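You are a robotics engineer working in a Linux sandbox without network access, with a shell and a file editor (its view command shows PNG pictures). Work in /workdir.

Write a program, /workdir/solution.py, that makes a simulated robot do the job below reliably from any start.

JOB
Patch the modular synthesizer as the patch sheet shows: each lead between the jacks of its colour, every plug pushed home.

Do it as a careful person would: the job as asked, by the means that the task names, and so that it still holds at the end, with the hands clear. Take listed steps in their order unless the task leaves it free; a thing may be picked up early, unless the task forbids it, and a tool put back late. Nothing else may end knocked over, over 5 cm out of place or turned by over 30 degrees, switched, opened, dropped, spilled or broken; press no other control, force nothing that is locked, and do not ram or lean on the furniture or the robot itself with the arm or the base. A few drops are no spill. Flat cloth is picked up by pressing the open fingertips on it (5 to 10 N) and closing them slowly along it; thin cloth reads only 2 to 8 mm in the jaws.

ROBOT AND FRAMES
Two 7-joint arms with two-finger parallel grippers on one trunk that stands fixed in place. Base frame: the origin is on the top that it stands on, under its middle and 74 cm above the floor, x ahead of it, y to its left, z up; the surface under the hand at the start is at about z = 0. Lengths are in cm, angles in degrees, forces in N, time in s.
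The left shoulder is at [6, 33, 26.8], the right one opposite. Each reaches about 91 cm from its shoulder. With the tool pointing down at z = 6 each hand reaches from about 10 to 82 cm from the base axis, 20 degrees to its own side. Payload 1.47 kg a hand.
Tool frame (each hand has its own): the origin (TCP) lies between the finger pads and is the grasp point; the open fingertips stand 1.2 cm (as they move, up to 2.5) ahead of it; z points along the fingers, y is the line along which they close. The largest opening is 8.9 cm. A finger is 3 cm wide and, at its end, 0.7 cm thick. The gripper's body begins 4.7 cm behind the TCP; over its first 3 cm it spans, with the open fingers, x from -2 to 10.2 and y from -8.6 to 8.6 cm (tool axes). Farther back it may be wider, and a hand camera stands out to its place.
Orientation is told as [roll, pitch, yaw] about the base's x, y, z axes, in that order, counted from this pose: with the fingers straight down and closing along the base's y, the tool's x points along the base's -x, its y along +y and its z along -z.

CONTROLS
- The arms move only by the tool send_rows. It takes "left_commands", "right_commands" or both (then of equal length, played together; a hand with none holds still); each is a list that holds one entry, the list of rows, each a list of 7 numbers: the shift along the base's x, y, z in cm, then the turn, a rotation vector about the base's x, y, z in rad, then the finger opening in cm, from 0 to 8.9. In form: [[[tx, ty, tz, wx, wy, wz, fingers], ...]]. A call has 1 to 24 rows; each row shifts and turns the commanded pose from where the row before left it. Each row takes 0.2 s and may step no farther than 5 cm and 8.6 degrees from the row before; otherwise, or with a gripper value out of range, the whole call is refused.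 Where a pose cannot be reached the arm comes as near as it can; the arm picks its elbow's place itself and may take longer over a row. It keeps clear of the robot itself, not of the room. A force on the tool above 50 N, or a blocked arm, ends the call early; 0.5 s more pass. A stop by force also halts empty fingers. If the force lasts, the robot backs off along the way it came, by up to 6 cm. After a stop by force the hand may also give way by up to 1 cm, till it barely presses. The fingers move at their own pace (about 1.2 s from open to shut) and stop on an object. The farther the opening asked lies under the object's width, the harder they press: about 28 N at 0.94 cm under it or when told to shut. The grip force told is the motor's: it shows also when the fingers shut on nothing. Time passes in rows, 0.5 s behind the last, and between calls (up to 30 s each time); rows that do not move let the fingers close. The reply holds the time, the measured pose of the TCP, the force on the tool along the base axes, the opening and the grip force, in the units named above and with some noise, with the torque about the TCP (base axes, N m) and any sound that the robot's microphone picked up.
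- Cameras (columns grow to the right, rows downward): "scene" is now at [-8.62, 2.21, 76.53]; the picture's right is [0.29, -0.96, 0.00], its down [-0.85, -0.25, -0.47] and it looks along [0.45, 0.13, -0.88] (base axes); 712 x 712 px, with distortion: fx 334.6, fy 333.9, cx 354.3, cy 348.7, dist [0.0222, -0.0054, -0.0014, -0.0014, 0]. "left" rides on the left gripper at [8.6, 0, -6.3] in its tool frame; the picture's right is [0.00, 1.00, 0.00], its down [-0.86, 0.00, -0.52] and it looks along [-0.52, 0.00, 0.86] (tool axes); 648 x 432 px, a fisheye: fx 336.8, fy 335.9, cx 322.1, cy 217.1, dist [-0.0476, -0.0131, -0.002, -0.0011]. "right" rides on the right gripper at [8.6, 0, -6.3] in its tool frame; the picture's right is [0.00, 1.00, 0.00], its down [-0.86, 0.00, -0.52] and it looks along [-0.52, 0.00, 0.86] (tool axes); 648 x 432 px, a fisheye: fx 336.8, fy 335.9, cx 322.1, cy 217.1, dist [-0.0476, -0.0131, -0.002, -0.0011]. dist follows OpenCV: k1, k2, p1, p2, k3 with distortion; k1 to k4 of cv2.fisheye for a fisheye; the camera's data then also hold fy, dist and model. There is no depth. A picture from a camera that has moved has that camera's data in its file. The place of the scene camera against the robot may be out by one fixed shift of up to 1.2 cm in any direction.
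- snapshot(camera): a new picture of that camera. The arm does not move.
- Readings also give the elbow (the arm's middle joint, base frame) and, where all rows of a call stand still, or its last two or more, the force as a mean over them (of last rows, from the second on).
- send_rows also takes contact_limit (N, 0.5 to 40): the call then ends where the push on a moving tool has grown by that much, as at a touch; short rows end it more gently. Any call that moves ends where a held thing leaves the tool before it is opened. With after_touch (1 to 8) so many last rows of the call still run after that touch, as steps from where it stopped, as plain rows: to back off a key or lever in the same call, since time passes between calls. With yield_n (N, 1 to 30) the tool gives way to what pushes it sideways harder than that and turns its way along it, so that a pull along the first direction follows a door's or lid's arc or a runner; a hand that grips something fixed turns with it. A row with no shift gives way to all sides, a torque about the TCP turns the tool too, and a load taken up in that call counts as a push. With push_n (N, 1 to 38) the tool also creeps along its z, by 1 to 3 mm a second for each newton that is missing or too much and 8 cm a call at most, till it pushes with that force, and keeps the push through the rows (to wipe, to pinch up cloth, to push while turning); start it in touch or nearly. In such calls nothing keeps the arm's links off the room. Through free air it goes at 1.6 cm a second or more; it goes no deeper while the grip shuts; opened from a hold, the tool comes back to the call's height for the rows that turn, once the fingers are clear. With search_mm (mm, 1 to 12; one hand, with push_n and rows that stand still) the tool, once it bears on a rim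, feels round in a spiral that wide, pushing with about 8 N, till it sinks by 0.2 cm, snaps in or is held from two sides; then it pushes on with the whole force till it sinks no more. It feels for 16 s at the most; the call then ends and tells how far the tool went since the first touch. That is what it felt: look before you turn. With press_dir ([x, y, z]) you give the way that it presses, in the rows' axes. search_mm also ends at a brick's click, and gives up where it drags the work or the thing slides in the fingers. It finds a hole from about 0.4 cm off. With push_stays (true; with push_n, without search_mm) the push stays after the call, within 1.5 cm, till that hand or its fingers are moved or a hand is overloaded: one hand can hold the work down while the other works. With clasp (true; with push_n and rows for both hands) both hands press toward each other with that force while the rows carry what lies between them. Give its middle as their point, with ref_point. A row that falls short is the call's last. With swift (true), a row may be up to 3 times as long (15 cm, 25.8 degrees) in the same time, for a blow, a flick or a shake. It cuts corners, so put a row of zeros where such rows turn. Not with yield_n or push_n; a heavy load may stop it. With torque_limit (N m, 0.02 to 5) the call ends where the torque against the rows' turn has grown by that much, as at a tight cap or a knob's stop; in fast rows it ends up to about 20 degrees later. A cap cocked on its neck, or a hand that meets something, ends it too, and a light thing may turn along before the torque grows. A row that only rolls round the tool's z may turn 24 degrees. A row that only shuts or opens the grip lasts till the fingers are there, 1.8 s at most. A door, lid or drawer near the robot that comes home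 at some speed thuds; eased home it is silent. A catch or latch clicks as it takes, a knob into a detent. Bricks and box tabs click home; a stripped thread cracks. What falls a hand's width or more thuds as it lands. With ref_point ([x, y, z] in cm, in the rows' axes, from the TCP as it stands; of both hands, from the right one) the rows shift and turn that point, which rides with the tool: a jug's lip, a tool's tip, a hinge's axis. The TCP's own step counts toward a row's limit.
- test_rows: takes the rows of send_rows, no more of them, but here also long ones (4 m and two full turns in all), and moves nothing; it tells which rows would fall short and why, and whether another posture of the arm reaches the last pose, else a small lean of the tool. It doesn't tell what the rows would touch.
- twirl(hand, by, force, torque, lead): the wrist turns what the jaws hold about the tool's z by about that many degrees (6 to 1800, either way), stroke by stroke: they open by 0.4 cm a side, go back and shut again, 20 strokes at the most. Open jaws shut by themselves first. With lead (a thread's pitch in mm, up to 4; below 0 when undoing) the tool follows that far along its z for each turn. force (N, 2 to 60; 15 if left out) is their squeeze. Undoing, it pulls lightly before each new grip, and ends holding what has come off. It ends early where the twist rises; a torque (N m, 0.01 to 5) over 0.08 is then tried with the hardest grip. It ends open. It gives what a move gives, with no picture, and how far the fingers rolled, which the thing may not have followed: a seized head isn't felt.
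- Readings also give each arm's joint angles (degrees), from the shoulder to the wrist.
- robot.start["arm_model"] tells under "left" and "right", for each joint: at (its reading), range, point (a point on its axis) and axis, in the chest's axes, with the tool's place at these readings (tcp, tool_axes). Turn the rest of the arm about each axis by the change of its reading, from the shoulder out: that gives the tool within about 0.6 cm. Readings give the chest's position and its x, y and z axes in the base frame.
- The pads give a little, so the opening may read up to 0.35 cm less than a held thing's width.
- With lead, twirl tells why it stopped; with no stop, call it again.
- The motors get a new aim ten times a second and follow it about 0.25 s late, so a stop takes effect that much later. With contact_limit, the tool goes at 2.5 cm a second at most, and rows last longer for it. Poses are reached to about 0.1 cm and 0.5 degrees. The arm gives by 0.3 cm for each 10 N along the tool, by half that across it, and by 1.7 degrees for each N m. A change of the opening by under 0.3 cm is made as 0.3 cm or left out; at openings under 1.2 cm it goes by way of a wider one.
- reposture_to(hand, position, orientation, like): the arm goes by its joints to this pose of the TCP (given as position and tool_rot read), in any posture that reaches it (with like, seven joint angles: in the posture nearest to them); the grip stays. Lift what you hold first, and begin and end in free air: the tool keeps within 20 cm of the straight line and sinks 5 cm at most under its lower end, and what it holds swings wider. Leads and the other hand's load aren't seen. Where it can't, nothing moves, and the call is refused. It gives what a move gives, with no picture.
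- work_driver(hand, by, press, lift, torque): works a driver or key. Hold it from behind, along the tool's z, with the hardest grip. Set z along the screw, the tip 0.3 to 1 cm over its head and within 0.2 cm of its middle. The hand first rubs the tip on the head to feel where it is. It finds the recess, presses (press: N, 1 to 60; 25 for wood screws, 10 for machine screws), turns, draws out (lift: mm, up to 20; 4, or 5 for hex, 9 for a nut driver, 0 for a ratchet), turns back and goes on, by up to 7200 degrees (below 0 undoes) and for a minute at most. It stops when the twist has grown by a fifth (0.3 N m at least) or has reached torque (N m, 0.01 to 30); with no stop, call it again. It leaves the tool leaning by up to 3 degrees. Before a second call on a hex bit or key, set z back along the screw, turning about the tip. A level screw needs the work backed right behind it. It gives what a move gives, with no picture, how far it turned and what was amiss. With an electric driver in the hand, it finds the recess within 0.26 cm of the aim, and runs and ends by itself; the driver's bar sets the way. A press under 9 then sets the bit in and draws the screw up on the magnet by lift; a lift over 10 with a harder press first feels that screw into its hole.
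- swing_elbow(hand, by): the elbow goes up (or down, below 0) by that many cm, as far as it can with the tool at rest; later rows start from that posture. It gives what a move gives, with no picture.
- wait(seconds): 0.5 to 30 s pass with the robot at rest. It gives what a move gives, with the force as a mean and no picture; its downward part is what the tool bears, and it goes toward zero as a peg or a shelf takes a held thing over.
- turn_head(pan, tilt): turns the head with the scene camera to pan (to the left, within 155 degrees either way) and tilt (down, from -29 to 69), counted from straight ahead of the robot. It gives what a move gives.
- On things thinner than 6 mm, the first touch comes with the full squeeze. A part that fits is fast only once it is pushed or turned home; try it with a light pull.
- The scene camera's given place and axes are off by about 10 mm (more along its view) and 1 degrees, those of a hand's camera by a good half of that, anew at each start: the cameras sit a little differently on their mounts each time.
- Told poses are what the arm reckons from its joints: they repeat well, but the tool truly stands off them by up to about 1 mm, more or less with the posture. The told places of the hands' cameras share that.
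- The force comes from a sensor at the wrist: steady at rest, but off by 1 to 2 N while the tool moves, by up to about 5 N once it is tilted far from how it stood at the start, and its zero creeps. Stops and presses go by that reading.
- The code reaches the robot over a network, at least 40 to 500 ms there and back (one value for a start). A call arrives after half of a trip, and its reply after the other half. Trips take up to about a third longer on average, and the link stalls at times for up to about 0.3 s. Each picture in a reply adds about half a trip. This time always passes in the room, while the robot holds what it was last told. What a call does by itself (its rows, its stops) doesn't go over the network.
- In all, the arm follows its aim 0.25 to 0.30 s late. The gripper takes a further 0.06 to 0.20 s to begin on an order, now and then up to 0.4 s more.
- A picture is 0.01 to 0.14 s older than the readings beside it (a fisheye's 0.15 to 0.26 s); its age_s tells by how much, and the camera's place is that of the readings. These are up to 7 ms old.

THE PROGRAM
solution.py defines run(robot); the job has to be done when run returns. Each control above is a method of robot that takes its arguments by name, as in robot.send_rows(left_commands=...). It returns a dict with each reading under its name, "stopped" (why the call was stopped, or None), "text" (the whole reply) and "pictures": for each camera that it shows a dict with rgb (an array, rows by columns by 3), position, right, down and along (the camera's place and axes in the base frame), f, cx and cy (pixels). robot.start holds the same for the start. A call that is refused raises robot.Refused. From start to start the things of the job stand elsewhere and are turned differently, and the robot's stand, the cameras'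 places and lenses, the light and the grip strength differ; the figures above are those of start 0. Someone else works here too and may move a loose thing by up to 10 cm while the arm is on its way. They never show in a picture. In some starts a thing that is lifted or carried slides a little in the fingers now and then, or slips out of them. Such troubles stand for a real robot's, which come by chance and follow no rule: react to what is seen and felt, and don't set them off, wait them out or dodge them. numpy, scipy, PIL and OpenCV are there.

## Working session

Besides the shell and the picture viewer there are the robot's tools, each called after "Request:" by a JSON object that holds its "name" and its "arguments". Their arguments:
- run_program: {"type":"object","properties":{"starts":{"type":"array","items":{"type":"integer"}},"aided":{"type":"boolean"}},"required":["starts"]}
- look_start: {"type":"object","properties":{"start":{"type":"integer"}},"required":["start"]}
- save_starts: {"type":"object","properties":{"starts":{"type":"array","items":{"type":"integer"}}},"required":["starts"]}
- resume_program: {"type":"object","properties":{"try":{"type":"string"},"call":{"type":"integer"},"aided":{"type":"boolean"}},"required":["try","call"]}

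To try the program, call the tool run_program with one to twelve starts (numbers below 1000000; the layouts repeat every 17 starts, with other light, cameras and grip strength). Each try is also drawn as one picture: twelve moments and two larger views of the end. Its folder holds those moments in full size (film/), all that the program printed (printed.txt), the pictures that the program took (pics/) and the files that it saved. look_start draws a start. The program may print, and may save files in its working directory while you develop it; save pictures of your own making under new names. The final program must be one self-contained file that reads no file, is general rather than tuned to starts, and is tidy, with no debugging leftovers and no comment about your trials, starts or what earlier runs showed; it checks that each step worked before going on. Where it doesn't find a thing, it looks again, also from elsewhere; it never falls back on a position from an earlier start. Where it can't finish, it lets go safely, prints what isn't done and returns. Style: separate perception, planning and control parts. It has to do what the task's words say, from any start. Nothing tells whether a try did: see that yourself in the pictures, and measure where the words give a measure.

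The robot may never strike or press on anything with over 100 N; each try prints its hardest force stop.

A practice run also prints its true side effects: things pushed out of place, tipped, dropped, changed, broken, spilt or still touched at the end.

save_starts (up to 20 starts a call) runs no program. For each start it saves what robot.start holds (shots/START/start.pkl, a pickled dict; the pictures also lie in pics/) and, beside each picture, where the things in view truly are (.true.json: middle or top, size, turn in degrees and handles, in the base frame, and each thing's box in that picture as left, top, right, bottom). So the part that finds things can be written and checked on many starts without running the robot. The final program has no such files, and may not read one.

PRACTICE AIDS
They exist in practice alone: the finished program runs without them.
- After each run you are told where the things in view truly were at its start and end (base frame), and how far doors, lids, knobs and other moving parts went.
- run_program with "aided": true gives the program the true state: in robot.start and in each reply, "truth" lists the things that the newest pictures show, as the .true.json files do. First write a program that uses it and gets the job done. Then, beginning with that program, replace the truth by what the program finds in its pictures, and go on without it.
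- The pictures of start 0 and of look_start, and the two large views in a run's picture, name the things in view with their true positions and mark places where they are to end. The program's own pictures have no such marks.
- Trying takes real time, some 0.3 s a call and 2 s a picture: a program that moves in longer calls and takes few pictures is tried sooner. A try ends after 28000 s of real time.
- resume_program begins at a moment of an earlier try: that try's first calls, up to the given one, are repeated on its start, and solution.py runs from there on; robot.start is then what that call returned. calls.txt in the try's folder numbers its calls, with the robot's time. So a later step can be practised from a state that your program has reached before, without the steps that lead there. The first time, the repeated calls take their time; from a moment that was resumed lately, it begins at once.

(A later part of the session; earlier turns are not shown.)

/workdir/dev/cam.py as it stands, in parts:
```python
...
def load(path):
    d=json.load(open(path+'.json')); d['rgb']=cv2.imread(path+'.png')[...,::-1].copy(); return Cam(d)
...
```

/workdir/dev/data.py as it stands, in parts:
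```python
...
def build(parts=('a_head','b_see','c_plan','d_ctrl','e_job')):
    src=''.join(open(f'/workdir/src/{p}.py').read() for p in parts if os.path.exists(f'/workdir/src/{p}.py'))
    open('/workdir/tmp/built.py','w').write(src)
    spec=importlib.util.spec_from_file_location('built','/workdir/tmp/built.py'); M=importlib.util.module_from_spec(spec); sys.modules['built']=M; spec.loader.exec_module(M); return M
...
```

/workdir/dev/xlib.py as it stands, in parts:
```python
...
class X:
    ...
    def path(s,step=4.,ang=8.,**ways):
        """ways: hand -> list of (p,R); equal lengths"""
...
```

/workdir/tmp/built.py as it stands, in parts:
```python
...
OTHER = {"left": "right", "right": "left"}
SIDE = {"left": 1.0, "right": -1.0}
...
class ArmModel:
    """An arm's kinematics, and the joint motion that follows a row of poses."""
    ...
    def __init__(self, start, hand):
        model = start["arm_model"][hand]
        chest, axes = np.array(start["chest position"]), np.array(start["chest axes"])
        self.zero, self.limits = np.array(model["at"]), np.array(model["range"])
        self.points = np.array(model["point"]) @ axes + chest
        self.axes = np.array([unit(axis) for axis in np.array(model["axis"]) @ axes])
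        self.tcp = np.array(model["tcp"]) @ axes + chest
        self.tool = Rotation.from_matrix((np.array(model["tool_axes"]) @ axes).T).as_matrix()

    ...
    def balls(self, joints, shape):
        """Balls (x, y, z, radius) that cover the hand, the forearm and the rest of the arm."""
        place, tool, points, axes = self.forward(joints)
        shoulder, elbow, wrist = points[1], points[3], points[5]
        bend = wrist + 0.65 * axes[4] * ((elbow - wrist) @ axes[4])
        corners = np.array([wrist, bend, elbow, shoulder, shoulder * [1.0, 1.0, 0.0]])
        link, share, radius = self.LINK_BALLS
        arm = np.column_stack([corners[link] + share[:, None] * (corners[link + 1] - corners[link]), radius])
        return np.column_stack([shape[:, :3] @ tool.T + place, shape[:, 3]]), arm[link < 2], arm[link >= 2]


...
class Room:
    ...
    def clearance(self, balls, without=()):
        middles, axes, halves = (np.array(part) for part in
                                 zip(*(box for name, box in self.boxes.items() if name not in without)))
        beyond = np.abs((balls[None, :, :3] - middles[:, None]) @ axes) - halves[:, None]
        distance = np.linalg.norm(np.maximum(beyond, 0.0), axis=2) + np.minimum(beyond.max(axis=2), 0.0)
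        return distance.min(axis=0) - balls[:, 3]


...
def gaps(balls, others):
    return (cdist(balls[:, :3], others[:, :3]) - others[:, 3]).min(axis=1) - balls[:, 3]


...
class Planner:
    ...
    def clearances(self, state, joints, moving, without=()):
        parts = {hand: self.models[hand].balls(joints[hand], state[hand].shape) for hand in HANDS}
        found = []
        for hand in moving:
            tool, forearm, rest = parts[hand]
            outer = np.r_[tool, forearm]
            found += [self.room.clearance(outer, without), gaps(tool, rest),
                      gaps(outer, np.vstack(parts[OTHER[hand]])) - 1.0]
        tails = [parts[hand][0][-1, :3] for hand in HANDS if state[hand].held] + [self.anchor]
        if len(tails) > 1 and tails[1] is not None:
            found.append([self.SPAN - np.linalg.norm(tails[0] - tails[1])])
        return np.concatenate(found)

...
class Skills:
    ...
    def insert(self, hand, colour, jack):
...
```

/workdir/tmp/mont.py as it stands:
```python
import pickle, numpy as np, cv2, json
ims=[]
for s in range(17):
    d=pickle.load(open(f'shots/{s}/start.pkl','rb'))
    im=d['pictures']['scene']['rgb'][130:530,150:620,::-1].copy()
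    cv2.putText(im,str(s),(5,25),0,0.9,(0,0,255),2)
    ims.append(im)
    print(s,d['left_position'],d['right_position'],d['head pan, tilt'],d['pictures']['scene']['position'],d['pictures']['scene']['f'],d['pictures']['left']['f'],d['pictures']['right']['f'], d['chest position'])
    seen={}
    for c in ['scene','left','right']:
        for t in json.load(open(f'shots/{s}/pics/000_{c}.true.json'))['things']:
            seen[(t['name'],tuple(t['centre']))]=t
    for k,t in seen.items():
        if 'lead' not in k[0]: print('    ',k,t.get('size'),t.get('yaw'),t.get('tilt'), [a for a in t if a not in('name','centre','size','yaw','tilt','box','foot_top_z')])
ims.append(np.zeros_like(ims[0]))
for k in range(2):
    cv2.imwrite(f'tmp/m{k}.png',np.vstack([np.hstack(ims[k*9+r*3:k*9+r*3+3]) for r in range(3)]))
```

```bash
cd /workdir; for f in ed.py data.py notes.py calls.py allplans.sh plansim.py mont.py grips.py; do echo "#### $f"; cat dev/$f; done; echo; cat tmp/g.py; nproc; free -g
```

```text
#### ed.py
def sub(path, old, new):
    s=open(path).read(); assert s.count(old)==1,(path,old[:70],s.count(old)); open(path,'w').write(s.replace(old,new))
def between(path, start, end, new):
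    s=open(path).read(); assert s.count(start)==1,(path,start,s.count(start)); i=s.index(start); j=s.index(end,i+1) if end else len(s); open(path,'w').write(s[:i]+new+s[j:])
A,B,C,D,E_='/workdir/src/a_head.py','/workdir/src/b_see.py','/workdir/src/c_plan.py','/workdir/src/d_ctrl.py','/workdir/src/e_job.py'
#### data.py
import pickle, glob, cv2, numpy as np, importlib.util, sys, os
from scipy.spatial.transform import Rotation
def build(parts=('a_head','b_see','c_plan','d_ctrl','e_job')):
    src=''.join(open(f'/workdir/src/{p}.py').read() for p in parts if os.path.exists(f'/workdir/src/{p}.py'))
    open('/workdir/tmp/built.py','w').write(src)
    spec=importlib.util.spec_from_file_location('built','/workdir/tmp/built.py'); M=importlib.util.module_from_spec(spec); sys.modules['built']=M; spec.loader.exec_module(M); return M
def load_log(run):
    log=pickle.load(open(run+'/log.pkl','rb')); files=sorted(glob.glob(run+'/pics/*.png'),key=lambda f:int(f.split('/')[-1].split('_')[0]))
    q={c:[f for f in files if f.endswith(c+'.png')] for c in('left','right','scene')}
    for n,kw,d in log:
        for c,p in d.get('pictures',{}).items():
            p['file']=q[c].pop(0); p['rgb']=cv2.imread(p['file'])[...,::-1].copy()
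    return log
def frame(r,h): return np.array(r[h+'_position'],float),Rotation.from_euler('xyz',r[h+'_tool_rot'],degrees=True).as_matrix()*[-1,1,-1]
def views(M,run):
    log=load_log(run); st=log[0][2]; now=st; out=[]
    mounts={h:M.Mount.told(st['pictures'][h],*frame(st,h)) for h in M.HANDS}
    for n,kw,d in log[1:]:
        if 'left_position' in d: now=d
        if n=='snapshot':
            c=kw['camera']; p=d['pictures'][c]
            v=M.View(p,np.ones(3)) if c=='scene' else M.View(p,np.ones(3),mounts[c],frame(now,c))
            v.cam=c; v.file=p['file']; v.truth=d.get('truth'); v.now=now; v.pic=p; out.append(v)
    return out,mounts,log
def save(name,im): cv2.imwrite(name,np.clip(im,0,255).astype(np.uint8)[...,::-1] if im.ndim==3 else np.clip(im,0,255).astype(np.uint8))
def cal_views(M,run):
    """Views with the program's own calibration applied; .n is the call's number."""
    V,mounts,log=views(M,run); notes=pickle.load(open(run+'/notes.pkl','rb'))
    last=[n for n in notes if 'mounts' in n]; last=max(last,key=lambda n:n['n1'])
    idx=[i for i,(n,kw,d) in enumerate(log) if n=='snapshot']
    for v,i in zip(V,idx):
        v.n=i
        if v.cam!='scene': v.remount(M.Mount(*last['mounts'][v.cam][1:])); v.rgb*=np.float32(last['gains'][v.cam])
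    return {v.n:v for v in V},notes,log
#### notes.py
import sys,pickle,numpy as np
np.set_printoptions(precision=2,suppress=True,linewidth=250)
def fmt(x):
    if isinstance(x,tuple) and x and isinstance(x[0],str) and x[0] in('Plug','Panel','Sheet','Mount'): return x[0][:2]+str(x[1])+(str(x[2]) if x[0]=='Plug' else '' if x[0]=='Mount' else '%.1f'%x[2])
    if isinstance(x,(list,tuple)): return '('+','.join(fmt(y) for y in x)+')'
    if isinstance(x,(float,np.floating)): return '%.2f'%x
    if isinstance(x,str) and x in('Skills','Scout','View'): return ''
    return str(x)
if __name__=='__main__':
    run=sys.argv[1]; skip=set('place_synth view_from rest sheet_views check_grip close_on confirm_panel find_lying find_sheet'.split())
    lo,hi=(int(sys.argv[2]),int(sys.argv[3])) if len(sys.argv)>3 else (0,1e9)
    for n in pickle.load(open(run+'/notes.pkl','rb')):
        if n['name'] in skip or not lo<=n['n0']<=hi: continue
        a=[x for x in n['args'] if isinstance(x,str) or (isinstance(x,tuple) and x and isinstance(x[0],int))]
        print(n['n0'],n['n1'],'t%.0f+%.0f'%(n['t0'],n['t1']-n['t0']),n['name'],fmt(a),'->',fmt(n.get('out')) if 'error' not in n else n['error'])
#### calls.py
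import sys,pickle,numpy as np
sys.path.insert(0,'/workdir/dev'); from data import frame
np.set_printoptions(precision=2,suppress=True,linewidth=250)
run,h,lo,hi=sys.argv[1],sys.argv[2],int(sys.argv[3]),int(sys.argv[4])
log=pickle.load(open(run+'/log.pkl','rb')); notes=pickle.load(open(run+'/notes.pkl','rb'))
for i,(n,kw,d) in enumerate(log):
    if not lo<=i<=hi: continue
    if n=='snapshot': print(i,'snap',kw['camera'],[(t['name'],t['centre'],t['yaw'],t['tilt']) for t in d.get('truth') or [] if t['name'].endswith('plug') and t['centre'][2]>1.3]); continue
    if 'refused' in d: print(i,n,d); continue
    ns=sorted([x for x in notes if x.get('n1',1e9)<i and 'held' in x],key=lambda x:x['n1']); held=ns[-1]['held'][h] if ns else None
    p,R=frame(d,h); tip=p+R@(held[1]+1.45*held[2]) if held else p
    rows=np.array(kw.get(h+'_commands',[[[0]*7]])[0])
    print(i,'%.1f'%d['t'],n[:4],len(rows),rows[:,:3].sum(0),'tip' if held else 'tcp',tip,d[h+'_tool_rot'],'F',d[h+'_ft_force'],'w',d[h+'_gripper_width'],(d['stopped'] or '')[:70],[l for l in d['text'].split('\n') if l.startswith('heard')] or '')
#### allplans.sh
cd /workdir; timeout 550 python dev/plansim.py 0 1 2 3 4 5 6 7 8 > tmp/p1.txt 2>&1 & sleep 3; timeout 550 python dev/plansim.py 9 10 11 12 13 14 15 16 > tmp/p2.txt 2>&1; wait; cat tmp/p1.txt tmp/p2.txt
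#### plansim.py
"""Runs the job on a kinematic stand-in with perfect perception, to check the planning."""
import sys,time,pickle,glob,json; sys.path.insert(0,'/workdir/dev')
from data import *
from fake import Fake
M=build(); np.set_printoptions(precision=1,suppress=True,linewidth=200)
LAY=[(20.7,57.5,19.4,-1.9),(16.6,67.4,14.6,7.5),(15.6,67.5,12.7,8.2),(27.8,62.5,25.7,3.5),(15.7,57.5,15.1,-1.6),(15.7,62.5,15.7,3.5),(17.2,67.4,15.7,8.5),(19.8,62.5,20.7,3.5),(20.7,62.5,20.7,3.5),(25.7,62.5,26.1,2.4),(25.7,67.5,25.7,8.5),(20.9,67.3,20.2,7.8),(20.7,57.5,21.4,-2.2),(15.7,62.5,15.7,3.5),(20.6,67.5,20.6,8.5),(20.6,62.5,21.3,2.4),(20.7,62.5,22.5,2.5)]
PATCH={'red':[(0,0),(2,1)],'yellow':[(0,1),(3,0)],'green':[(2,0),(4,0)],'blue':[(3,1),(5,0)],'purple':[(4,1),(5,1)]}
class W(Fake):
    def send_rows(s,**kw):
        h=[h for h in M.HANDS if h+'_commands' in kw][0]; rows=kw[h+'_commands'][0]; stop=None
        if 'contact_limit' in kw:
            for r in rows:
                now=Fake.send_rows(s,**{h+'_commands':[[r]]}); s.t-=0.75; p,R=frame(now,h)
                if min((p+R@c)[2] for c in(M.HEEL,M.TOE))<0.55: stop='touch'; break
                if s.arms.held[h]:
                    tip=s.arms.held[h].in_base(p,R).tip; hole=min(np.linalg.norm((s.scout.panel.jack(j)-tip)[:2]) for j in M.JACKS)<0.3
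                    if tip[2]<(4.9 if hole else 5.38): stop='touch'; break
            s.t+=0.75
        else: now=Fake.send_rows(s,**kw)
        for g in M.HANDS:
            if g+'_commands' in kw: now[g+'_gripper_width']=max(1.13,kw[g+'_commands'][0][-1][6])
            now[g+'_ft_force']=[0,0,0]
        now['stopped']=stop
        if s.arms.held[h] and s.arms.plug(h).tip[2]<3.95 and abs(s.arms.plug(h).way[2])>0.9: now['text']='heard: snap'
        s.q.append((now['left_joint angles'],now['right_joint angles']))
        return now
def trial(k,seed=0,strict=True):
    rng=np.random.default_rng(k+100*seed); lx,ly,rx,ry=LAY[k]
    st=pickle.load(open(f'/workdir/shots/{k}/start.pkl','rb')); f=W(M,st); f.q=[]
    panel=M.Panel([max(17.5,min(lx,rx)+3.5+rng.uniform(-1.5,2)),ly-35.5+rng.uniform(-1,1),5.3],rng.uniform(-6,6))
    sheet=M.Sheet([panel.middle[0]+2.6+rng.uniform(17,22),panel.middle[1]+rng.uniform(-8,0),0],rng.uniform(-5,5))
    P=lambda x,y:M.Plug([x-1.1,y,1.05],-M.heading(rng.uniform(-6,6)))
    lying={'red':[P(lx,ly),P(lx,ly-4)],'yellow':[P(lx,ly-8),P(lx,ly-12)],'green':[P(rx,ry),P(rx,ry-4)],'blue':[P(rx,ry-8),P(rx,ry-12)],'purple':[P(rx,ry-16),P(rx,ry-20)]}
    M.find_panel=lambda v:panel; M.fit_panel=lambda v,p,m,jacks,least:(panel,m); M.find_sheet=lambda v,p:sheet; M.read_patch=lambda v,s:PATCH
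    M.neutral_gain=lambda v,p:np.ones(3)
    M.find_lying=lambda v,c,m,h,p:[q for q in lying[c] if np.abs(q.front-m)[:2].max()<h and c not in f.scout.seated.values()]
    def hanging(*a):
        h=max((h for h in M.HANDS if f.arms.held[h]),key=lambda h:f.arms.pose(h)[2]); p=f.arms.pose(h)
        return M.Plug(p[:3]+4.5*M.heading(p[3]+10)-30.4*M.UP,[0.09,0.05,-1])
    M.find_hanging=hanging; M.triangulate=hanging; M.barrel_ends=lambda *a:(0.,0.); M.modules_agree=lambda *a:True; M.stands_in=lambda *a:1.
    M.find_standing=lambda v,c,place:M.Plug(place,-M.UP)
    init=M.Scout.__init__
    def spy(self,arms): init(self,arms); f.scout=self; f.arms=arms
    M.Scout.__init__=spy; t=time.time(); M.print=lambda *a:(a[0]=='missing' or print('   ',*a),a[0]=='missing' or strict and (_ for _ in ()).throw(KeyboardInterrupt))
    try: M.run(f); res='ok'
    except KeyboardInterrupt: res='FAILED'
    except M.Mishap as e:
        import traceback; res='MISHAP %s %s'%(e,[x.name for x in traceback.extract_tb(e.__traceback__)][2:])
    M.Scout.__init__=init
    print(k,panel.middle[:2],res,len(f.scout.seated),'t',round(f.t),'swings',getattr(f,'swings',0),'cpu',round(time.time()-t,1),flush=True)
    return f
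if __name__=='__main__':
    for k in (map(int,sys.argv[1:]) if sys.argv[1:] else range(17)): trial(k)
#### mont.py
import sys,cv2,numpy as np
# mont.py out cols scale files...
out,cols,sc=sys.argv[1],int(sys.argv[2]),float(sys.argv[3])
ims=[]
for f in sys.argv[4:]:
    crop=None
    if '@' in f: f,c=f.split('@'); crop=list(map(int,c.split(',')))
    im=cv2.imread(f)
    if crop: im=im[crop[1]:crop[3],crop[0]:crop[2]]
    im=cv2.resize(im,None,fx=sc,fy=sc,interpolation=cv2.INTER_CUBIC if sc>1 else cv2.INTER_AREA)
    cv2.putText(im,f.split('/')[-1][:-4],(5,18),0,0.6,(0,255,255),2); ims.append(im)
H=max(i.shape[0] for i in ims);W=max(i.shape[1] for i in ims)
ims=[np.pad(i,((0,H-i.shape[0]),(0,W-i.shape[1]),(0,0))) for i in ims]
while len(ims)%cols: ims.append(np.zeros_like(ims[0]))
cv2.imwrite(out,np.vstack([np.hstack(ims[i:i+cols]) for i in range(0,len(ims),cols)]))
#### grips.py
"""truth plug pose in the tool frame at each snapshot vs the program's estimate"""
import sys,pickle,numpy as np
sys.path.insert(0,'/workdir/dev'); from data import frame
np.set_printoptions(precision=2,suppress=True,linewidth=250,sign=' ')
for run in sys.argv[1:]:
    log=pickle.load(open(run+'/log.pkl','rb')); notes=pickle.load(open(run+'/notes.pkl','rb')); now=log[0][2]; print(run); last={}
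    for i,(n,kw,d) in enumerate(log):
        if 'left_position' in d: now=d
        if n!='snapshot': continue
        for h in('left','right'):
            if not 0.2<now[h+'_gripper_width']<1.5: continue
            p,R=frame(now,h); T=[t for t in d.get('truth') or [] if t['name'].endswith('plug') and np.linalg.norm(np.array(t['centre'])-p)<6]
            if not T: continue
            t=min(T,key=lambda t:np.linalg.norm(np.array(t['centre'])-p)); c=(np.array(t['centre'])-p)@R
            ns=sorted([x for x in notes if x.get('n1',1e9)<=i and 'held' in x],key=lambda x:x['n1']); held=ns[-1]['held'][h] if ns else None
            s=''
            if held:
                e=c-(held[1]-1.15*held[2]); w=held[2]; s='along %.2f toe %.2f y %.2f slant %.0f'%(e@w,e@[w[2],0,-w[0]],e[1],np.degrees(np.arctan2(w[0],w[2])))
            key=(t['name'],tuple(np.round(c/0.25)))
            print(i,kw['camera'][0],h,t['name'][:-5],c,s,'| yaw',t['yaw'],'tilt',t['tilt'],'tool',now[h+'_tool_rot'],now[h+'_gripper_width'])

import sys,glob; sys.path.insert(0,'dev'); from data import *
np.set_printoptions(precision=1,suppress=True,linewidth=250)
M=build(); rows=[]
for run in sorted(glob.glob('runs/01[4-6]*')):
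    log=pickle.load(open(f'{run}/log.pkl','rb')); st=log[0][2]; A={h:M.ArmModel(st,h) for h in M.HANDS}; last=None
    for n,(nm,kw,d) in enumerate(log):
        if 'left_position' not in d: continue
        trip='right hand out of reach' in d['text'] and 'other arm' in d['text']
        q={h:np.array(d[h+'_joint angles']) for h in M.HANDS}
        if not trip and last is not None and np.abs(np.r_[q['left'],q['right']]-last).max()<3: continue
        last=np.r_[q['left'],q['right']]
        B=np.vstack(A['right'].balls(q['right'],M.hand_balls(d['right_gripper_width'])))
        _,_,P,X=A['left'].forward(q['left']); sh,el=P[1],P[3]; u=M.unit(el-sh); a=X[1]; a=M.unit(a-u*(a@u)); b=np.cross(u,a)
        L=(B[:,:3]-sh)@np.c_[u,a,b]; dist=np.hypot(L[:,1],L[:,2]); dist=np.hypot(dist,np.maximum(0,np.maximum(-L[:,0],L[:,0]-30)))-B[:,3]
        i=dist.argmin(); rows.append((dist[i],trip,run[5:],n,i,L[i],B[i,3],q['left'][:4]))
rows.sort(key=lambda r:r[0])
for r in rows[:45]+[r for r in rows[45:] if r[1]]: print('%.1f'%r[0],'TRIP' if r[1] else '    ',*r[2:])
2
               total        used        free      shared  buff/cache   available
Mem:               3           0           3           0           0           3
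Swap:              0           0           0
```

```bash
cd /workdir; cat dev/fake.py; ls runs/016_start40 runs/016_start40/film; ls runs/016_start40/pics | tail -20; cat runs/016_start40/printed.txt; tail -15 runs/016_start40/calls.txt
```

```text
"""A kinematic stand-in for the robot, for checking plans offline."""
import pickle, numpy as np
from scipy.spatial.transform import Rotation
class Fake:
    class Refused(Exception): pass
    def __init__(s, M, start, truth=None):
        s.M=M; s.start=start; s.now=dict(start); s.m={h:M.ArmModel(start,h) for h in M.HANDS}; s.t=0; s.truth=truth
    def send_rows(s,**kw):
        n=0
        for h in s.M.HANDS:
            rows=kw.get(h+'_commands')
            if rows is None: continue
            rows=np.array(rows[0]); n=len(rows); assert n<=24
            q=np.array(s.now[h+'_joint angles'],float); p=np.array(s.now[h+'_position'],float)
            R=Rotation.from_euler('xyz',s.now[h+'_tool_rot'],degrees=True)
            for r in rows:
                assert np.linalg.norm(r[:3])<=5 and np.linalg.norm(r[3:6])<=0.15,r
                p=p+r[:3]; R=Rotation.from_rotvec(r[3:6])*R; e=R.as_euler('xyz',degrees=True)
                q2=s.m[h].reach(np.r_[p,e[2],e[1]],q)
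                if q2 is None: print('fake: unreachable',h,p,e)
                else: q=q2
            s.now={**s.now,h+'_position':p,h+'_tool_rot':e,h+'_joint angles':q.round(1)}
        s.t+=0.2*n+0.75
        s.now.update(text='',stopped=None,t=s.t); return s.now
    def reposture_to(s,hand,position,orientation,like):
        s.t+=3; s.now={**s.now,hand+'_position':position,hand+'_tool_rot':orientation,hand+'_joint angles':np.round(like,1),'text':'','stopped':None}; return s.now
    def swing_elbow(s,hand,by):
        q=np.array(s.now[hand+'_joint angles'],float); e=s.now[hand+'_tool_rot']; pose=np.r_[s.now[hand+'_position'],e[2],e[1]]; m=s.m[hand]
        z=lambda q:m.forward(q)[2][3,2]; z0=z(q)
        for _ in range(200):
            p,t,pts,ax=m.forward(q); n=np.linalg.svd(np.r_[np.cross(ax,p-pts).T,20*ax.T])[2][-1]
            c=[x for x in (m.reach(pose,q+2*n),m.reach(pose,q-2*n)) if x is not None]; b=max(c,key=z)
            if z(b)<=z(q) or z(q)>z0+by: break
            q=b
        s.t+=2; s.now={**s.now,hand+'_joint angles':q.round(1),'text':'','stopped':None}; s.swings=getattr(s,'swings',0)+1; return s.now
    def wait(s,seconds): s.t+=seconds+0.25; return s.now
    def snapshot(s,camera): s.t+=0.3; return {'pictures':s.start['pictures']}
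    def test_rows(s,**kw): return {'text':''}
runs/016_start40:
calls.txt
film
film.png
log.pkl
notes.pkl
pics
printed.txt
solution.py

runs/016_start40/film:
00_0s.png
01_26s.png
02_55s.png
03_85s.png
04_111s.png
05_143s.png
06_170s.png
07_213s.png
08_271s.png
09_336s.png
10_414s.png
11_499s.png
272_left.json
272_left.png
290_right.json
290_right.png
292_right.json
292_right.png
297_right.json
297_right.png
303_left.json
303_left.png
305_left.json
305_left.png
307_left.json
307_left.png
312_right.json
312_right.png
329_left.json
329_left.png
347_right.json
347_right.png
Mishap: the right hand did not get where it should
cpu 37.9 t 499.1
294 472.9 s send_rows
295 474.0 s send_rows
296 475.0 s send_rows
297 476.0 s send_rows
298 477.1 s send_rows
299 478.1 s send_rows
300 479.7 s send_rows
301 481.8 s send_rows
302 484.1 s reposture_to
303 486.6 s reposture_to
304 487.6 s wait
305 487.7 s snapshot
306 491.8 s reposture_to
307 497.3 s send_rows
308 499.1 s reposture_to
```

View /workdir/runs/016_start40/film.png

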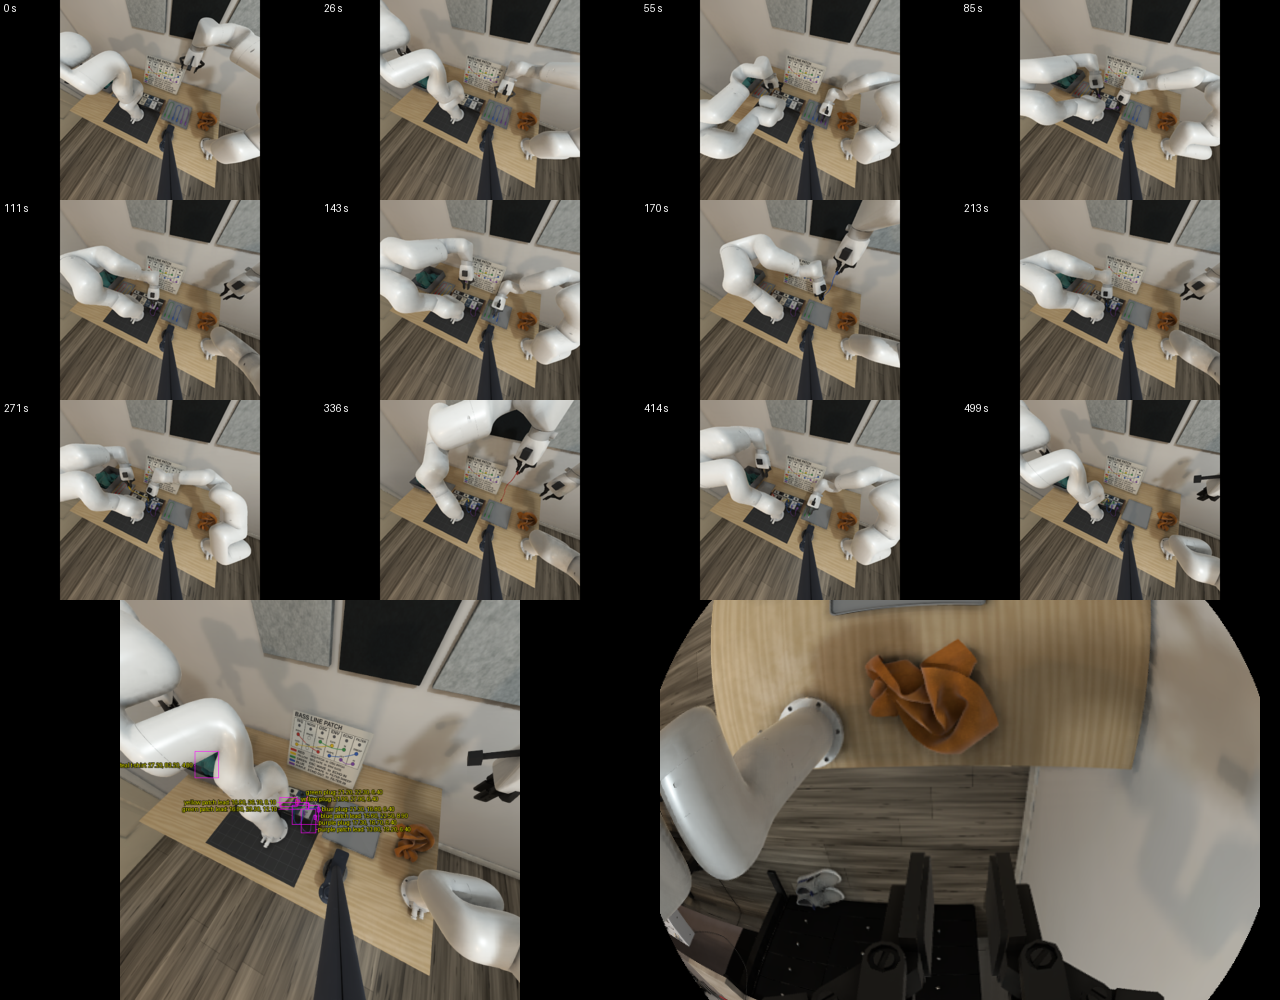

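```bash
cd /workdir; python dev/mont.py tmp/m.png 2 1.0 $(for s in 2 30 40 50; do ls runs/016_start$s/pics/*_right.png | sort -t/ -k4 -n | tail -1; done); python tmp/g.py 2>/dev/null | head -60
```

```text
10.7      016_start18 851 15 [ -1.7  -6.5 -10.7] 1.9 [-38.  -17.3  -9.7 138.2]
11.3      016_start2 260 15 [ -7.1   2.9 -10.7] 1.9 [  4.8 -29.9 -48.8 138.9]
11.4      016_start18 916 15 [ -1.5  -7.3 -11. ] 1.9 [-41.2 -17.4  -6.7 138.4]
11.5      016_start2 277 15 [ -3.4   1.5 -12.8] 1.9 [ -1.9 -27.  -43.3 139. ]
11.5      016_start2 216 15 [ -3.9   3.3 -12.4] 1.9 [  4.8 -29.9 -48.8 138.9]
11.7      016_start18 805 15 [ -1.2  -7.1 -11.5] 1.9 [-38.8 -19.2 -10.4 139.9]
11.7      016_start2 279 15 [ -8.7   0.3 -10.5] 1.9 [ -1.9 -27.  -43.3 139. ]
12.0 TRIP 016_start18 12 33 [ -4.3 -12.    5. ] 1.7 [-66.6  -9.5  -1.   98.9]
12.1      016_start18 5 50 [ 31.7 -14.1  10. ] 5.3 [-66.6  -9.5  -1.   98.9]
12.2      016_start2 283 15 [ -9.3   1.1 -10.5] 1.9 [ -1.9 -27.  -43.3 139. ]
12.2      016_start40 218 15 [ -4.5  -1.3 -13.3] 1.9 [ -2.7 -29.2 -39.1 142.1]
12.2      016_start2 218 15 [ -9.4   3.3 -10. ] 1.9 [  4.8 -29.9 -48.8 138.9]
12.2 TRIP 016_start18 10 39 [  1.3 -12.   -3.9] 0.4 [-66.6  -9.5  -1.   98.9]
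12.3 TRIP 016_start40 307 39 [ 10.6 -12.6   2. ] 0.4 [-65.1  -9.4  -2.2  98.9]
12.3      016_start18 807 15 [ -1.2  -8.1 -11.6] 1.9 [-38.  -17.3  -9.7 138.2]
12.4 TRIP 016_start30 369 39 [  8.7 -12.6   2.1] 0.4 [-64.9  -9.4  -2.6  98.7]
12.4      016_start27 5 50 [ 31.6 -13.9  10.8] 5.3 [-67.8  -9.6   0.1  99. ]
12.5 TRIP 016_start27 437 18 [  8.2 -12.8  -1.5] 0.4 [-52.   -9.6 -13.8  98.5]
12.5 TRIP 016_start27 8 50 [ 28.  -17.4   3.8] 5.3 [-67.8  -9.6   0.1  99. ]
12.6      016_start2 222 15 [-9.9  4.1 -9.7] 1.9 [  4.8 -29.9 -48.8 138.9]
12.6      016_start18 813 15 [ -8.1  -6.6 -10.1] 1.9 [-38.  -17.4  -9.7 138.2]
12.7 TRIP 016_start2 10 39 [  1.1 -12.4   4.1] 0.4 [-66.5  -9.4  -1.2  98.8]
12.8 TRIP 016_start2 12 39 [  1.2 -12.6   4. ] 0.4 [-66.5  -9.4  -1.2  98.8]
12.8      016_start18 872 15 [ -0.8  -8.4 -12.1] 1.9 [-41.2 -17.4  -6.8 138.4]
12.9 TRIP 015_start2 8 18 [  4.6 -12.4   4.8] 0.4 [-66.3  -9.5  -1.5  98.9]
12.9      016_start18 947 15 [ -0.9  -7.4 -12.8] 1.9 [-36.3 -17.4 -11.3 138.1]
13.0 TRIP 016_start50 315 18 [  8.7 -12.3   5.1] 0.4 [-65.3  -9.3  -2.2  98.7]
13.0 TRIP 016_start50 316 18 [  8.7 -12.4   5.2] 0.4 [-65.3  -9.3  -2.2  98.7]
13.0      016_start40 220 15 [ -9.9  -1.4 -11.1] 1.9 [ -2.7 -29.3 -39.1 142.1]
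13.1      016_start18 809 15 [ -7.3  -8.3 -10.1] 1.9 [-38.  -17.3  -9.7 138.2]
13.2      016_start27 436 18 [  8.2 -13.5  -1.6] 0.4 [-52.   -9.6 -13.8  98.5]
13.2      016_start30 273 15 [ -3.9  -8.  -12.2] 1.9 [-16.7 -28.4 -22.8 145.5]
13.2      016_start30 212 15 [ -5.   -5.3 -13.2] 1.9 [ -6.3 -30.8 -31.8 145.1]
13.3      016_start2 292 15 [-11.5   1.2  -9.8] 1.9 [ -1.9 -27.  -43.3 139. ]
13.3 TRIP 016_start40 14 39 [  2.1 -13.4   2.9] 0.4 [-66.2  -9.2  -1.4  98.5]
13.3      016_start18 878 15 [ -8.1  -7.3 -10.6] 1.9 [-41.2 -17.4  -6.7 138.4]
13.4 TRIP 016_start40 12 39 [  1.9 -13.5   2.9] 0.4 [-66.2  -9.2  -1.4  98.5]
13.5 TRIP 016_start40 10 39 [  2.  -13.5   3. ] 0.4 [-66.2  -9.2  -1.4  98.5]
13.5      016_start2 229 15 [-11.6   4.1  -9.3] 1.9 [  4.8 -29.9 -48.8 138.9]
13.6      016_start30 14 36 [  0.8 -14.    6.5] 1.9 [-67.7  -9.8   0.   99.3]
13.6      016_start18 874 15 [ -7.2  -8.6 -10.6] 1.9 [-41.2 -17.4  -6.7 138.4]
13.6      016_start2 248 15 [-12.1   4.1  -8.8] 1.9 [  4.8 -29.9 -48.8 139. ]
13.8      016_start2 256 15 [-12.2   4.1  -8.9] 1.9 [  4.8 -29.9 -48.8 138.9]
13.9      016_start40 228 15 [-11.8  -0.6 -10.5] 1.9 [ -2.7 -29.3 -39.1 142.1]
14.0      014_start5 13 36 [  0.3 -14.9   5.5] 1.9 [-67.3  -9.4  -0.5  98.8]
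36.7 TRIP 015_start9 304 51 [ 32.1 -31.6 -29.4] 6.5 [19.4 10.4 35.3 66.4]
37.8 TRIP 015_start9 293 52 [ 33.2 -35.2 -26.7] 6.5 [24.2  8.2 36.2 69. ]
40.4 TRIP 015_start9 317 52 [ 38.3 -32.1 -33.2] 6.5 [23.1  9.8 30.8 66.7]
```

View /workdir/tmp/m.png

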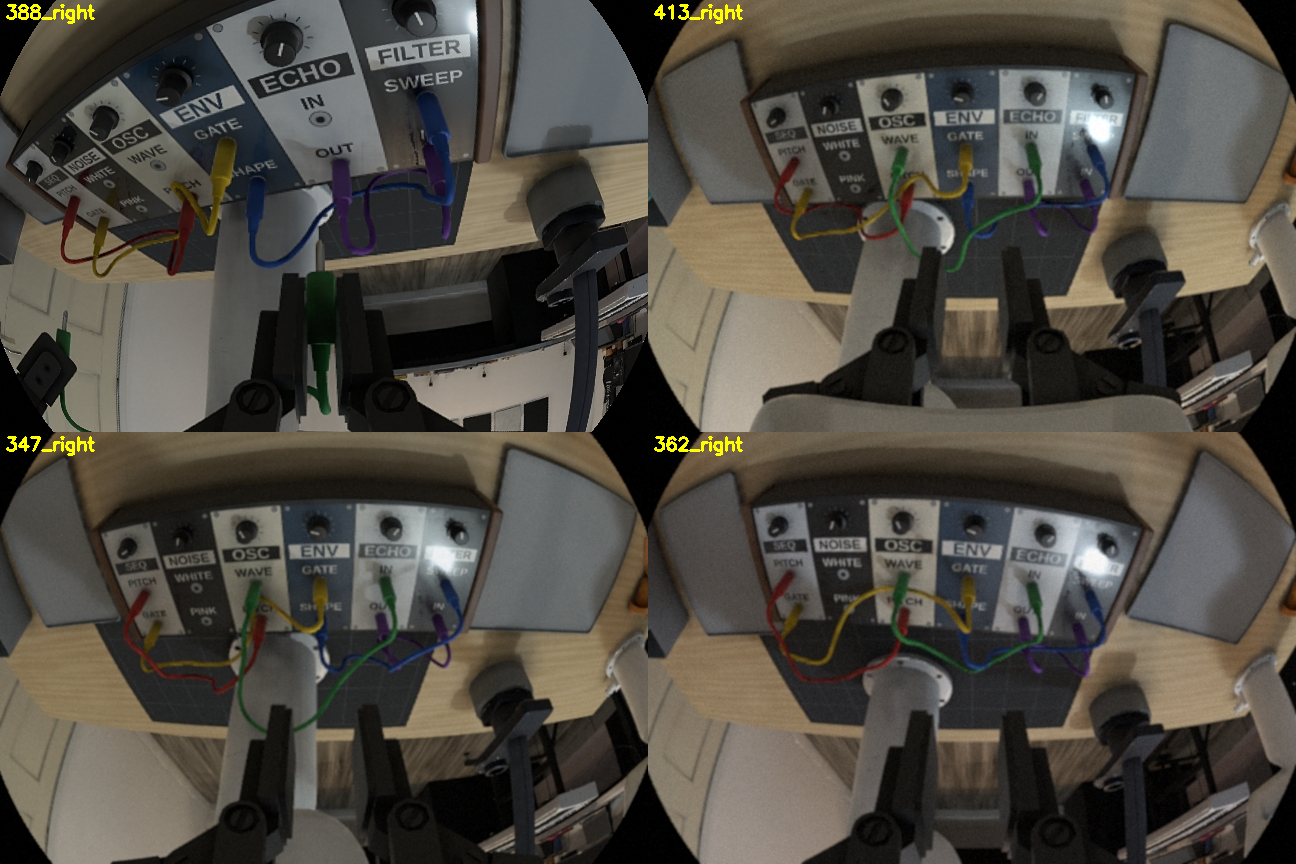

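```bash
cd /workdir; python dev/notes.py runs/016_start18 0 70 | cut -c1-220; python dev/calls.py runs/016_start18 right 5 15 | cut -c1-260; python dev/grips.py runs/016_start18 | head -12 | cut -c1-200
```

```text
0 22 t0+37 survey () -> {'red': [(0, 0), (2, 1)], 'yellow': [(0, 1), (3, 0)], 'green': [(2, 0), (4, 0)], 'blue': [(3, 1), (5, 0)], 'purple': [(4, 1), (5, 1)]}
0 4 t0+4 find_synth () -> None
4 4 t4+0 find_panel () -> Pa[18.35 32.58  5.3 ]-2.0
4 7 t4+4 read_sheet () -> {'red': [(0, 0), (2, 1)], 'yellow': [(0, 1), (3, 0)], 'green': [(2, 0), (4, 0)], 'blue': [(3, 1), (5, 0)], 'purple': [(4, 1), (5, 1)]}
7 13 t8+10 calibrate (,right) -> None
7 7 t8+0 calibration_views (,right) -> generator
13 13 t19+0 fitted_to () -> (Pa[18.73 32.99  4.57]-2.7,None)
13 13 t19+0 fit_panel () -> (Pa[18.73 32.99  4.57]-2.7,None)
13 13 t19+0 modules_agree () -> True
13 13 t19+0 fitted_to () -> (Pa[18.57 32.52  4.48]0.5,Mo[ 8.3  -0.11 -6.48])
13 13 t19+0 fit_panel () -> (Pa[18.57 32.52  4.48]0.5,Mo[ 8.3  -0.11 -6.48])
13 13 t19+0 modules_agree () -> True
13 13 t19+0 search_pose () -> [27.11  2.96 18.74  0.   35.  ]
14 22 t25+12 calibrate (,left) -> None
14 14 t25+0 calibration_views (,left) -> generator
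22 22 t37+0 fitted_to () -> (Pa[19.45 32.19  5.12]-2.7,None)
22 22 t37+0 fit_panel () -> (Pa[19.45 32.19  5.12]-2.7,None)
22 22 t37+0 modules_agree () -> True
22 22 t37+0 fitted_to () -> (Pa[19.36 32.75  5.32]-3.0,Mo[ 9.02  0.09 -6.41])
22 22 t37+0 fit_panel () -> (Pa[19.36 32.75  5.32]-3.0,Mo[ 9.02  0.09 -6.41])
22 22 t37+0 modules_agree () -> True
22 33 t37+17 pick (,purple) -> None
22 25 t37+5 find_lead (,purple) -> (Pl[14.91 -8.7   1.05][-0.99 -0.15  0.  ],Pl[ 15.43 -12.51   1.05][-0.99 -0.12 -0.  ])
22 22 t37+0 search_pose () -> [26.06  3.3  19.58  0.   35.  ]
32 32 t52+0 barrel_ends (,purple) -> (0.14,0.58)
33 33 t54+0 has_good_grip (,right) -> True
33 43 t54+22 take_other_end (,right,purple) -> None
33 35 t54+9 hang (,right) -> None
36 41 t67+4 sight (,left,purple) -> Pl[28.46  1.49 16.06][-0.   -0.05 -1.  ]
37 37 t67+0 find_hanging (,purple) -> Pl[27.25  0.47 15.3 ][ 0.01 -0.03 -1.  ]
39 39 t69+0 find_hanging (,purple) -> Pl[28.2   0.63 15.69][-0.06 -0.22 -0.97]
39 39 t69+0 triangulate (purple) -> Pl[28.43  1.39 16.01][ 0.   -0.04 -1.  ]
41 41 t71+0 find_hanging (,purple) -> Pl[27.22  0.45 15.26][-0.   -0.04 -1.  ]
41 41 t71+0 triangulate (purple) -> Pl[28.46  1.49 16.06][-0.   -0.05 -1.  ]
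43 43 t76+0 has_good_grip (,left) -> True
43 43 t76+0 has_good_grip (,right) -> True
43 45 t76+3 insert (,right,purple,(5,1)) -> Mishap('the jacks do not show where they were')
45 45 t79+0 barrel_ends (,purple) -> (0.04,-0.36)
45 45 t79+0 fitted_to () -> None
45 45 t79+0 fit_panel () -> None
45 45 t79+0 fitted_to () -> None
45 45 t79+0 fit_panel () -> None
45 45 t79+0 find_panel () -> Pa[18.4 33.2  5.3]0.0
45 45 t79+0 fitted_to () -> None
45 45 t79+0 fit_panel () -> None
45 45 t79+0 has_good_grip (,left) -> True
45 45 t79+0 has_good_grip (,right) -> True
45 89 t79+60 insert (,right,purple,(5,1)) -> Mishap('the pin did not find its jack')
47 47 t82+0 barrel_ends (,purple) -> (0.00,-0.26)
47 47 t82+0 fitted_to () -> None
47 47 t82+0 fit_panel () -> None
47 47 t82+0 fitted_to () -> None
47 47 t82+0 fit_panel () -> None
47 47 t82+0 find_panel () -> Pa[18.4 33.2  5.3]0.0
47 47 t82+0 modules_agree () -> True
47 89 t82+57 enter (,right) -> Mishap('the pin did not find its jack')
47 50 t82+6 feel_grip (,right) -> 5.30
48 50 t85+3 peck (,right) -> 4.90
51 53 t89+3 peck (,right) -> 5.31
54 56 t93+3 peck (,right) -> 5.31
57 59 t97+3 peck (,right) -> 5.31
60 62 t101+3 peck (,right) -> 5.30
63 65 t105+3 peck (,right) -> 5.30
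66 68 t109+3 peck (,right) -> 5.27
69 71 t113+2 peck (,right) -> 5.28
5 7.2 send 9 [-2.04 20.55 -1.96] tcp [27.91 18.55 36.01] [0.0, -29.7, -0.3] F [0.5, -0.2, 2.5] w 8.88  
6 8.3 wait 1 [0 0 0] tcp [27.92 18.54 36.01] [0.0, -29.7, -0.3] F [0.5, -0.3, 2.4] w 8.88  
7 snap right []
8 14.0 send 11 [ -2.61   5.96 -17.44] tcp [25.33 24.48 18.63] [0.2, 27.7, 0.2] F [0.3, 0.0, -1.7] w 8.88  
9 snap right []
10 17.2 send 15 [-6.83 -1.84 -1.34] tcp [22.19 22.95 18.77] [0.2, 8.9, -75.3] F [-0.1, 0.0, 0.2] w 8.88  
11 snap right []
12 18.8 send 17 [ 0.52  1.69 -3.  ] tcp [22.22 23.26 18.19] [0.0, 2.2, -94.3] F [-0.1, -0.1, 0.1] w 8.88  
13 snap right []
14 24.6 repo 1 [0 0 0] tcp [27.13  2.94 18.74] [0.1, 35.1, -0.1] F [0.6, 0.0, -2.1] w 8.88  
15 28.0 send 1 [0 0 0] tcp [27.13  2.95 18.73] [0.0, 35.1, -0.2] F [0.6, -0.1, -2.2] w 8.88  
runs/016_start18
32 r right purple [-0.89  0.11  2.59] along -0.54 toe -0.00 y 0.11 slant 30 | yaw -85.0 tilt 90 tool [-0.1, 60.1, 6.4] 1.12
37 l right purple [-0.91 -0.03  2.61] along -0.39 toe -0.03 y -0.03 slant 30 | yaw 78.0 tilt 31 tool [0.1, 0.1, 160.0] 1.09
39 l right purple [-0.88 -0.02  2.62] along -0.37 toe -0.01 y -0.02 slant 30 | yaw 78.0 tilt 31 tool [0.1, 0.1, 160.0] 1.09
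41 l right purple [-0.91 -0.03  2.61] along -0.39 toe -0.03 y -0.03 slant 30 | yaw 78.0 tilt 31 tool [0.1, 0.1, 160.0] 1.09
45 r left purple [ 0.11 -0.    2.89] along 0.19 toe -0.03 y -0.00 slant 33 | yaw -161.0 tilt 5 tool [-0.2, -33.3, -149.8] 1.12
45 r right purple [-0.82 -0.02  2.65] along -0.27 toe 0.02 y -0.02 slant 30 | yaw 84.0 tilt 2 tool [-0.3, -29.7, 165.1] 1.09
47 r left purple [ 0.04  0.01  2.88] along 0.15 toe -0.08 y 0.01 slant 33 | yaw -161.0 tilt 6 tool [-0.2, -32.9, -149.8] 1.12
47 r right purple [-0.86 -0.1   2.65] along -0.29 toe -0.02 y -0.10 slant 30 | yaw 69.0 tilt 2 tool [0.2, -29.9, 149.6] 1.09
92 r left purple [ 0.1  -0.    2.84] along 0.15 toe -0.01 y -0.00 slant 33 | yaw -161.0 tilt 6 tool [-0.1, -32.9, -149.8] 1.12
92 r right purple [-0.9  -0.07  2.62] along 0.06 toe -1.06 y -0.06 slant 30 | yaw 99.0 tilt 2 tool [-0.3, -30.2, 179.8] 1.09
143 r left purple [ 0.21  0.01  2.97] along 0.32 toe 0.01 y 0.01 slant 33 | yaw 149.0 tilt 39 tool [0.1, 0.2, 160.3] 1.09Traceback (most recent call last):
  File "/workdir/dev/grips.py", line 20, in <module>
    print(i,kw['camera'][0],h,t['name'][:-5],c,s,'| yaw',t['yaw'],'tilt',t['tilt'],'tool',now[h+'_tool_rot'],now[h+'_gripper_width'])
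    ~~~~~^^^^^^^^^^^^^^^^^^^^^^^^^^^^^^^^^^^^^^^^^^^^^^^^^^^^^^^^^^^^^^^^^^^^^^^^^^^^^^^^^^^^^^^^^^^^^^^^^^^^^^^^^^^^^^^^^^^^^^^^^^^^
BrokenPipeError: [Errno 32] Broken pipe
```

```bash
cd /workdir; cat dev/x1.py | head -60; python - <<'E'
import sys; sys.path.insert(0,'dev'); from data import *
np.set_printoptions(precision=2,suppress=True,linewidth=250)
M=build(); st=pickle.load(open('shots/0/start.pkl','rb'))
for h in M.HANDS:
    m=M.ArmModel(st,h); print(h,m.zero); print(np.c_[m.points,m.axes,m.limits])
E
```

```text
def run(robot):
    pl = Planner(robot.start); a = Arms(robot, pl)
    def show(h): print(h, robot.t, a.pose(h).round(1), a.reading(h, 'joint angles'))
    pl.room.put("low", [45, 20, 0], np.eye(3), [27, 90, 14])
    for h, p in (('left', [22., 72, 40, -45, 0]), ('right', [30., -2, 38, 0, 15])):
        p = np.array(p); print(h, a.reading(h, 'joint angles'), pl.upright(h, p).round(1))
        if not a.straighten(h, p): print('no swing'); a.go(**{h: p})
        show(h)
    a.readings = robot.wait(seconds=0.5)
    a.look('scene'); T = {t['name']: t for t in robot.truth}
    a.look('right'); T.update({t['name']: t for t in robot.truth})
    del pl.room.boxes['low']
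    s = T['modular synthesizer']; yaw = s['yaw'] + 90
    panel = Panel(np.r_[s['centre'][:2], 5.3] - 2.6 * heading(yaw), yaw); pl.room.put_synth(panel, [])
    s = T['patch sheet']; yaw = s['yaw'] + 90
    pl.room.put_sheet(Sheet(np.r_[s['centre'][:2], 0] - 9.65 * heading(yaw), yaw))
    def view(hand, target, yaw, pitch, dist):
        m = a.mounts[hand]
        return pose_with(m.place + dist * unit(m.axes[2] - 0.15 * m.axes[1]), target, yaw, pitch)
    def visit(h, *args):
        try: a.go(**{h: view(h, *args)}); a.look(h); show(h)
        except Mishap as e: print(args, e)
    for yaw, pitch, dist in [(0, 20, 23), (-90, 5, 20), (-180, -28, 19), (-215, 0, 20)]: visit('right', panel.point(0, -10), yaw, pitch, dist)
    a.go(right=np.array([32., -10, 30, -200, 0]))
    p = view('right', panel.point(-2, -31, -4), 0, 35, 28)
    if not a.straighten('right', p): print('no swing'); a.go(right=p)
    show('right')
    visit('left', panel.point(-2, 29, -4), 0, 35, 30); a.look('right')
    for yaw, pitch, dist in [(-40, 30, 23), (-100, -15, 20), (-180, -28, 19), (-150, -5, 22)]: visit("left", panel.point(1, 7), yaw, pitch, dist)
    print(robot.test_rows(left_commands=[[[0, -45, 0, 0, 0, 0, 8]]])['text'])
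left [-70.5  -14.57  -1.96 125.78  -0.5   68.78 107.83]
[[   6.01   33.     26.8     0.      0.     -1.   -175.    175.  ]
 [   6.01   33.     26.8    -0.94    0.33    0.   -116.    118.  ]
 [   3.55   26.05   55.16    0.08    0.24   -0.97 -175.    175.  ]
 [   5.07   30.9    56.48   -0.95    0.3    -0.01   -3.    181.  ]
 [  15.64   63.98   51.31   -0.29   -0.89    0.36 -175.    175.  ]
 [  15.64   63.98   51.31   -0.95    0.31   -0.    -95.    178.  ]
 [  17.96   71.22   41.61   -0.      0.      1.   -175.    175.  ]]
right [  47.13  -17.89   -9.98  117.03   -3.11   80.61 -141.85]
[[   5.99  -33.     26.8     0.      0.      1.   -175.    175.  ]
 [   5.99  -33.     26.8    -0.73    0.68    0.   -116.    118.  ]
 [  -0.14  -39.6    54.69   -0.21   -0.23    0.95 -175.    175.  ]
 [   3.88  -36.61   56.27   -0.61    0.79    0.05   -3.    181.  ]
 [  31.71  -15.31   58.33    0.78    0.61   -0.16 -175.    175.  ]
 [  31.71  -15.31   58.33   -0.62    0.79   -0.    -95.    178.  ]
 [  37.7   -10.62   48.63    0.     -0.     -1.   -175.    175.  ]]
```

```bash
cd /workdir; python - <<'E'
import sys; sys.path.insert(0,'dev'); from ed import *
sub(C,'''        self.zero, self.limits = np.array''','''        self.side = SIDE[hand]
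        self.zero, self.limits = np.array''')
sub(C,'''        """Balls (x, y, z, radius) that cover the hand, the forearm and the rest of the arm."""''',
'''        """Balls (x, y, z, radius) that cover the hand, the forearm, the rest of the arm and the motors beside that."""''')
sub(C,'''        return np.column_stack([shape[:, :3] @ tool.T + place, shape[:, 3]]), arm[link < 2], arm[link >= 2]
''','''        motors = arm[link == 2] - 6.0 * self.side * np.c_[np.linspace(axes[3], axes[1], 5), np.zeros(5)]
        return np.column_stack([shape[:, :3] @ tool.T + place, shape[:, 3]]), arm[link < 2], arm[link >= 2], motors
''')
sub(C,'''            tool, forearm, rest = parts[hand]
            outer = np.r_[tool, forearm]
            found += [self.room.clearance(outer, without), gaps(tool, rest),
                      gaps(outer, np.vstack(parts[OTHER[hand]])) - 1.0]
''','''            tool, forearm, rest, motors = parts[hand]
            outer, other = np.r_[tool, forearm], np.vstack(parts[OTHER[hand]])
            found += [self.room.clearance(outer, without), gaps(tool, rest), gaps(np.r_[outer, motors], other) - 1.0]
''')
E
bash dev/allplans.sh
```

```text
0 [23.6 21.5] ok 10 t 438 swings 2 cpu 6.5
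    Mishap: the right camera could not be calibrated
1 [18.4 32.8] FAILED 0 t 18 swings 0 cpu 1.3
    Mishap: the right camera could not be calibrated
2 [17.5 31.6] FAILED 0 t 22 swings 0 cpu 1.1
3 [28.  26.5] ok 10 t 440 swings 1 cpu 5.5
4 [20.4 22. ] ok 10 t 438 swings 2 cpu 7.2
    Mishap: the right camera could not be calibrated
5 [20.5 27.6] FAILED 0 t 20 swings 0 cpu 0.9
    Mishap: the right camera could not be calibrated
6 [19.6 31.6] FAILED 0 t 22 swings 0 cpu 1.2
7 [24.  27.8] ok 10 t 433 swings 0 cpu 5.1
8 [23.8 28. ] ok 10 t 436 swings 0 cpu 5.4
9 [30.7 26.6] ok 10 t 439 swings 1 cpu 8.6
10 [31.  31.4] ok 10 t 437 swings 0 cpu 6.2
11 [22.6 31.8] ok 10 t 434 swings 0 cpu 5.6
12 [23.6 22.9] ok 10 t 436 swings 2 cpu 6.8
13 [20.7 27.7] ok 10 t 433 swings 1 cpu 5.4
14 [25.5 31.7] ok 10 t 445 swings 1 cpu 4.0
15 [25.  27.6] ok 10 t 432 swings 0 cpu 4.4
16 [24.7 26.9] ok 10 t 433 swings 0 cpu 4.5
```

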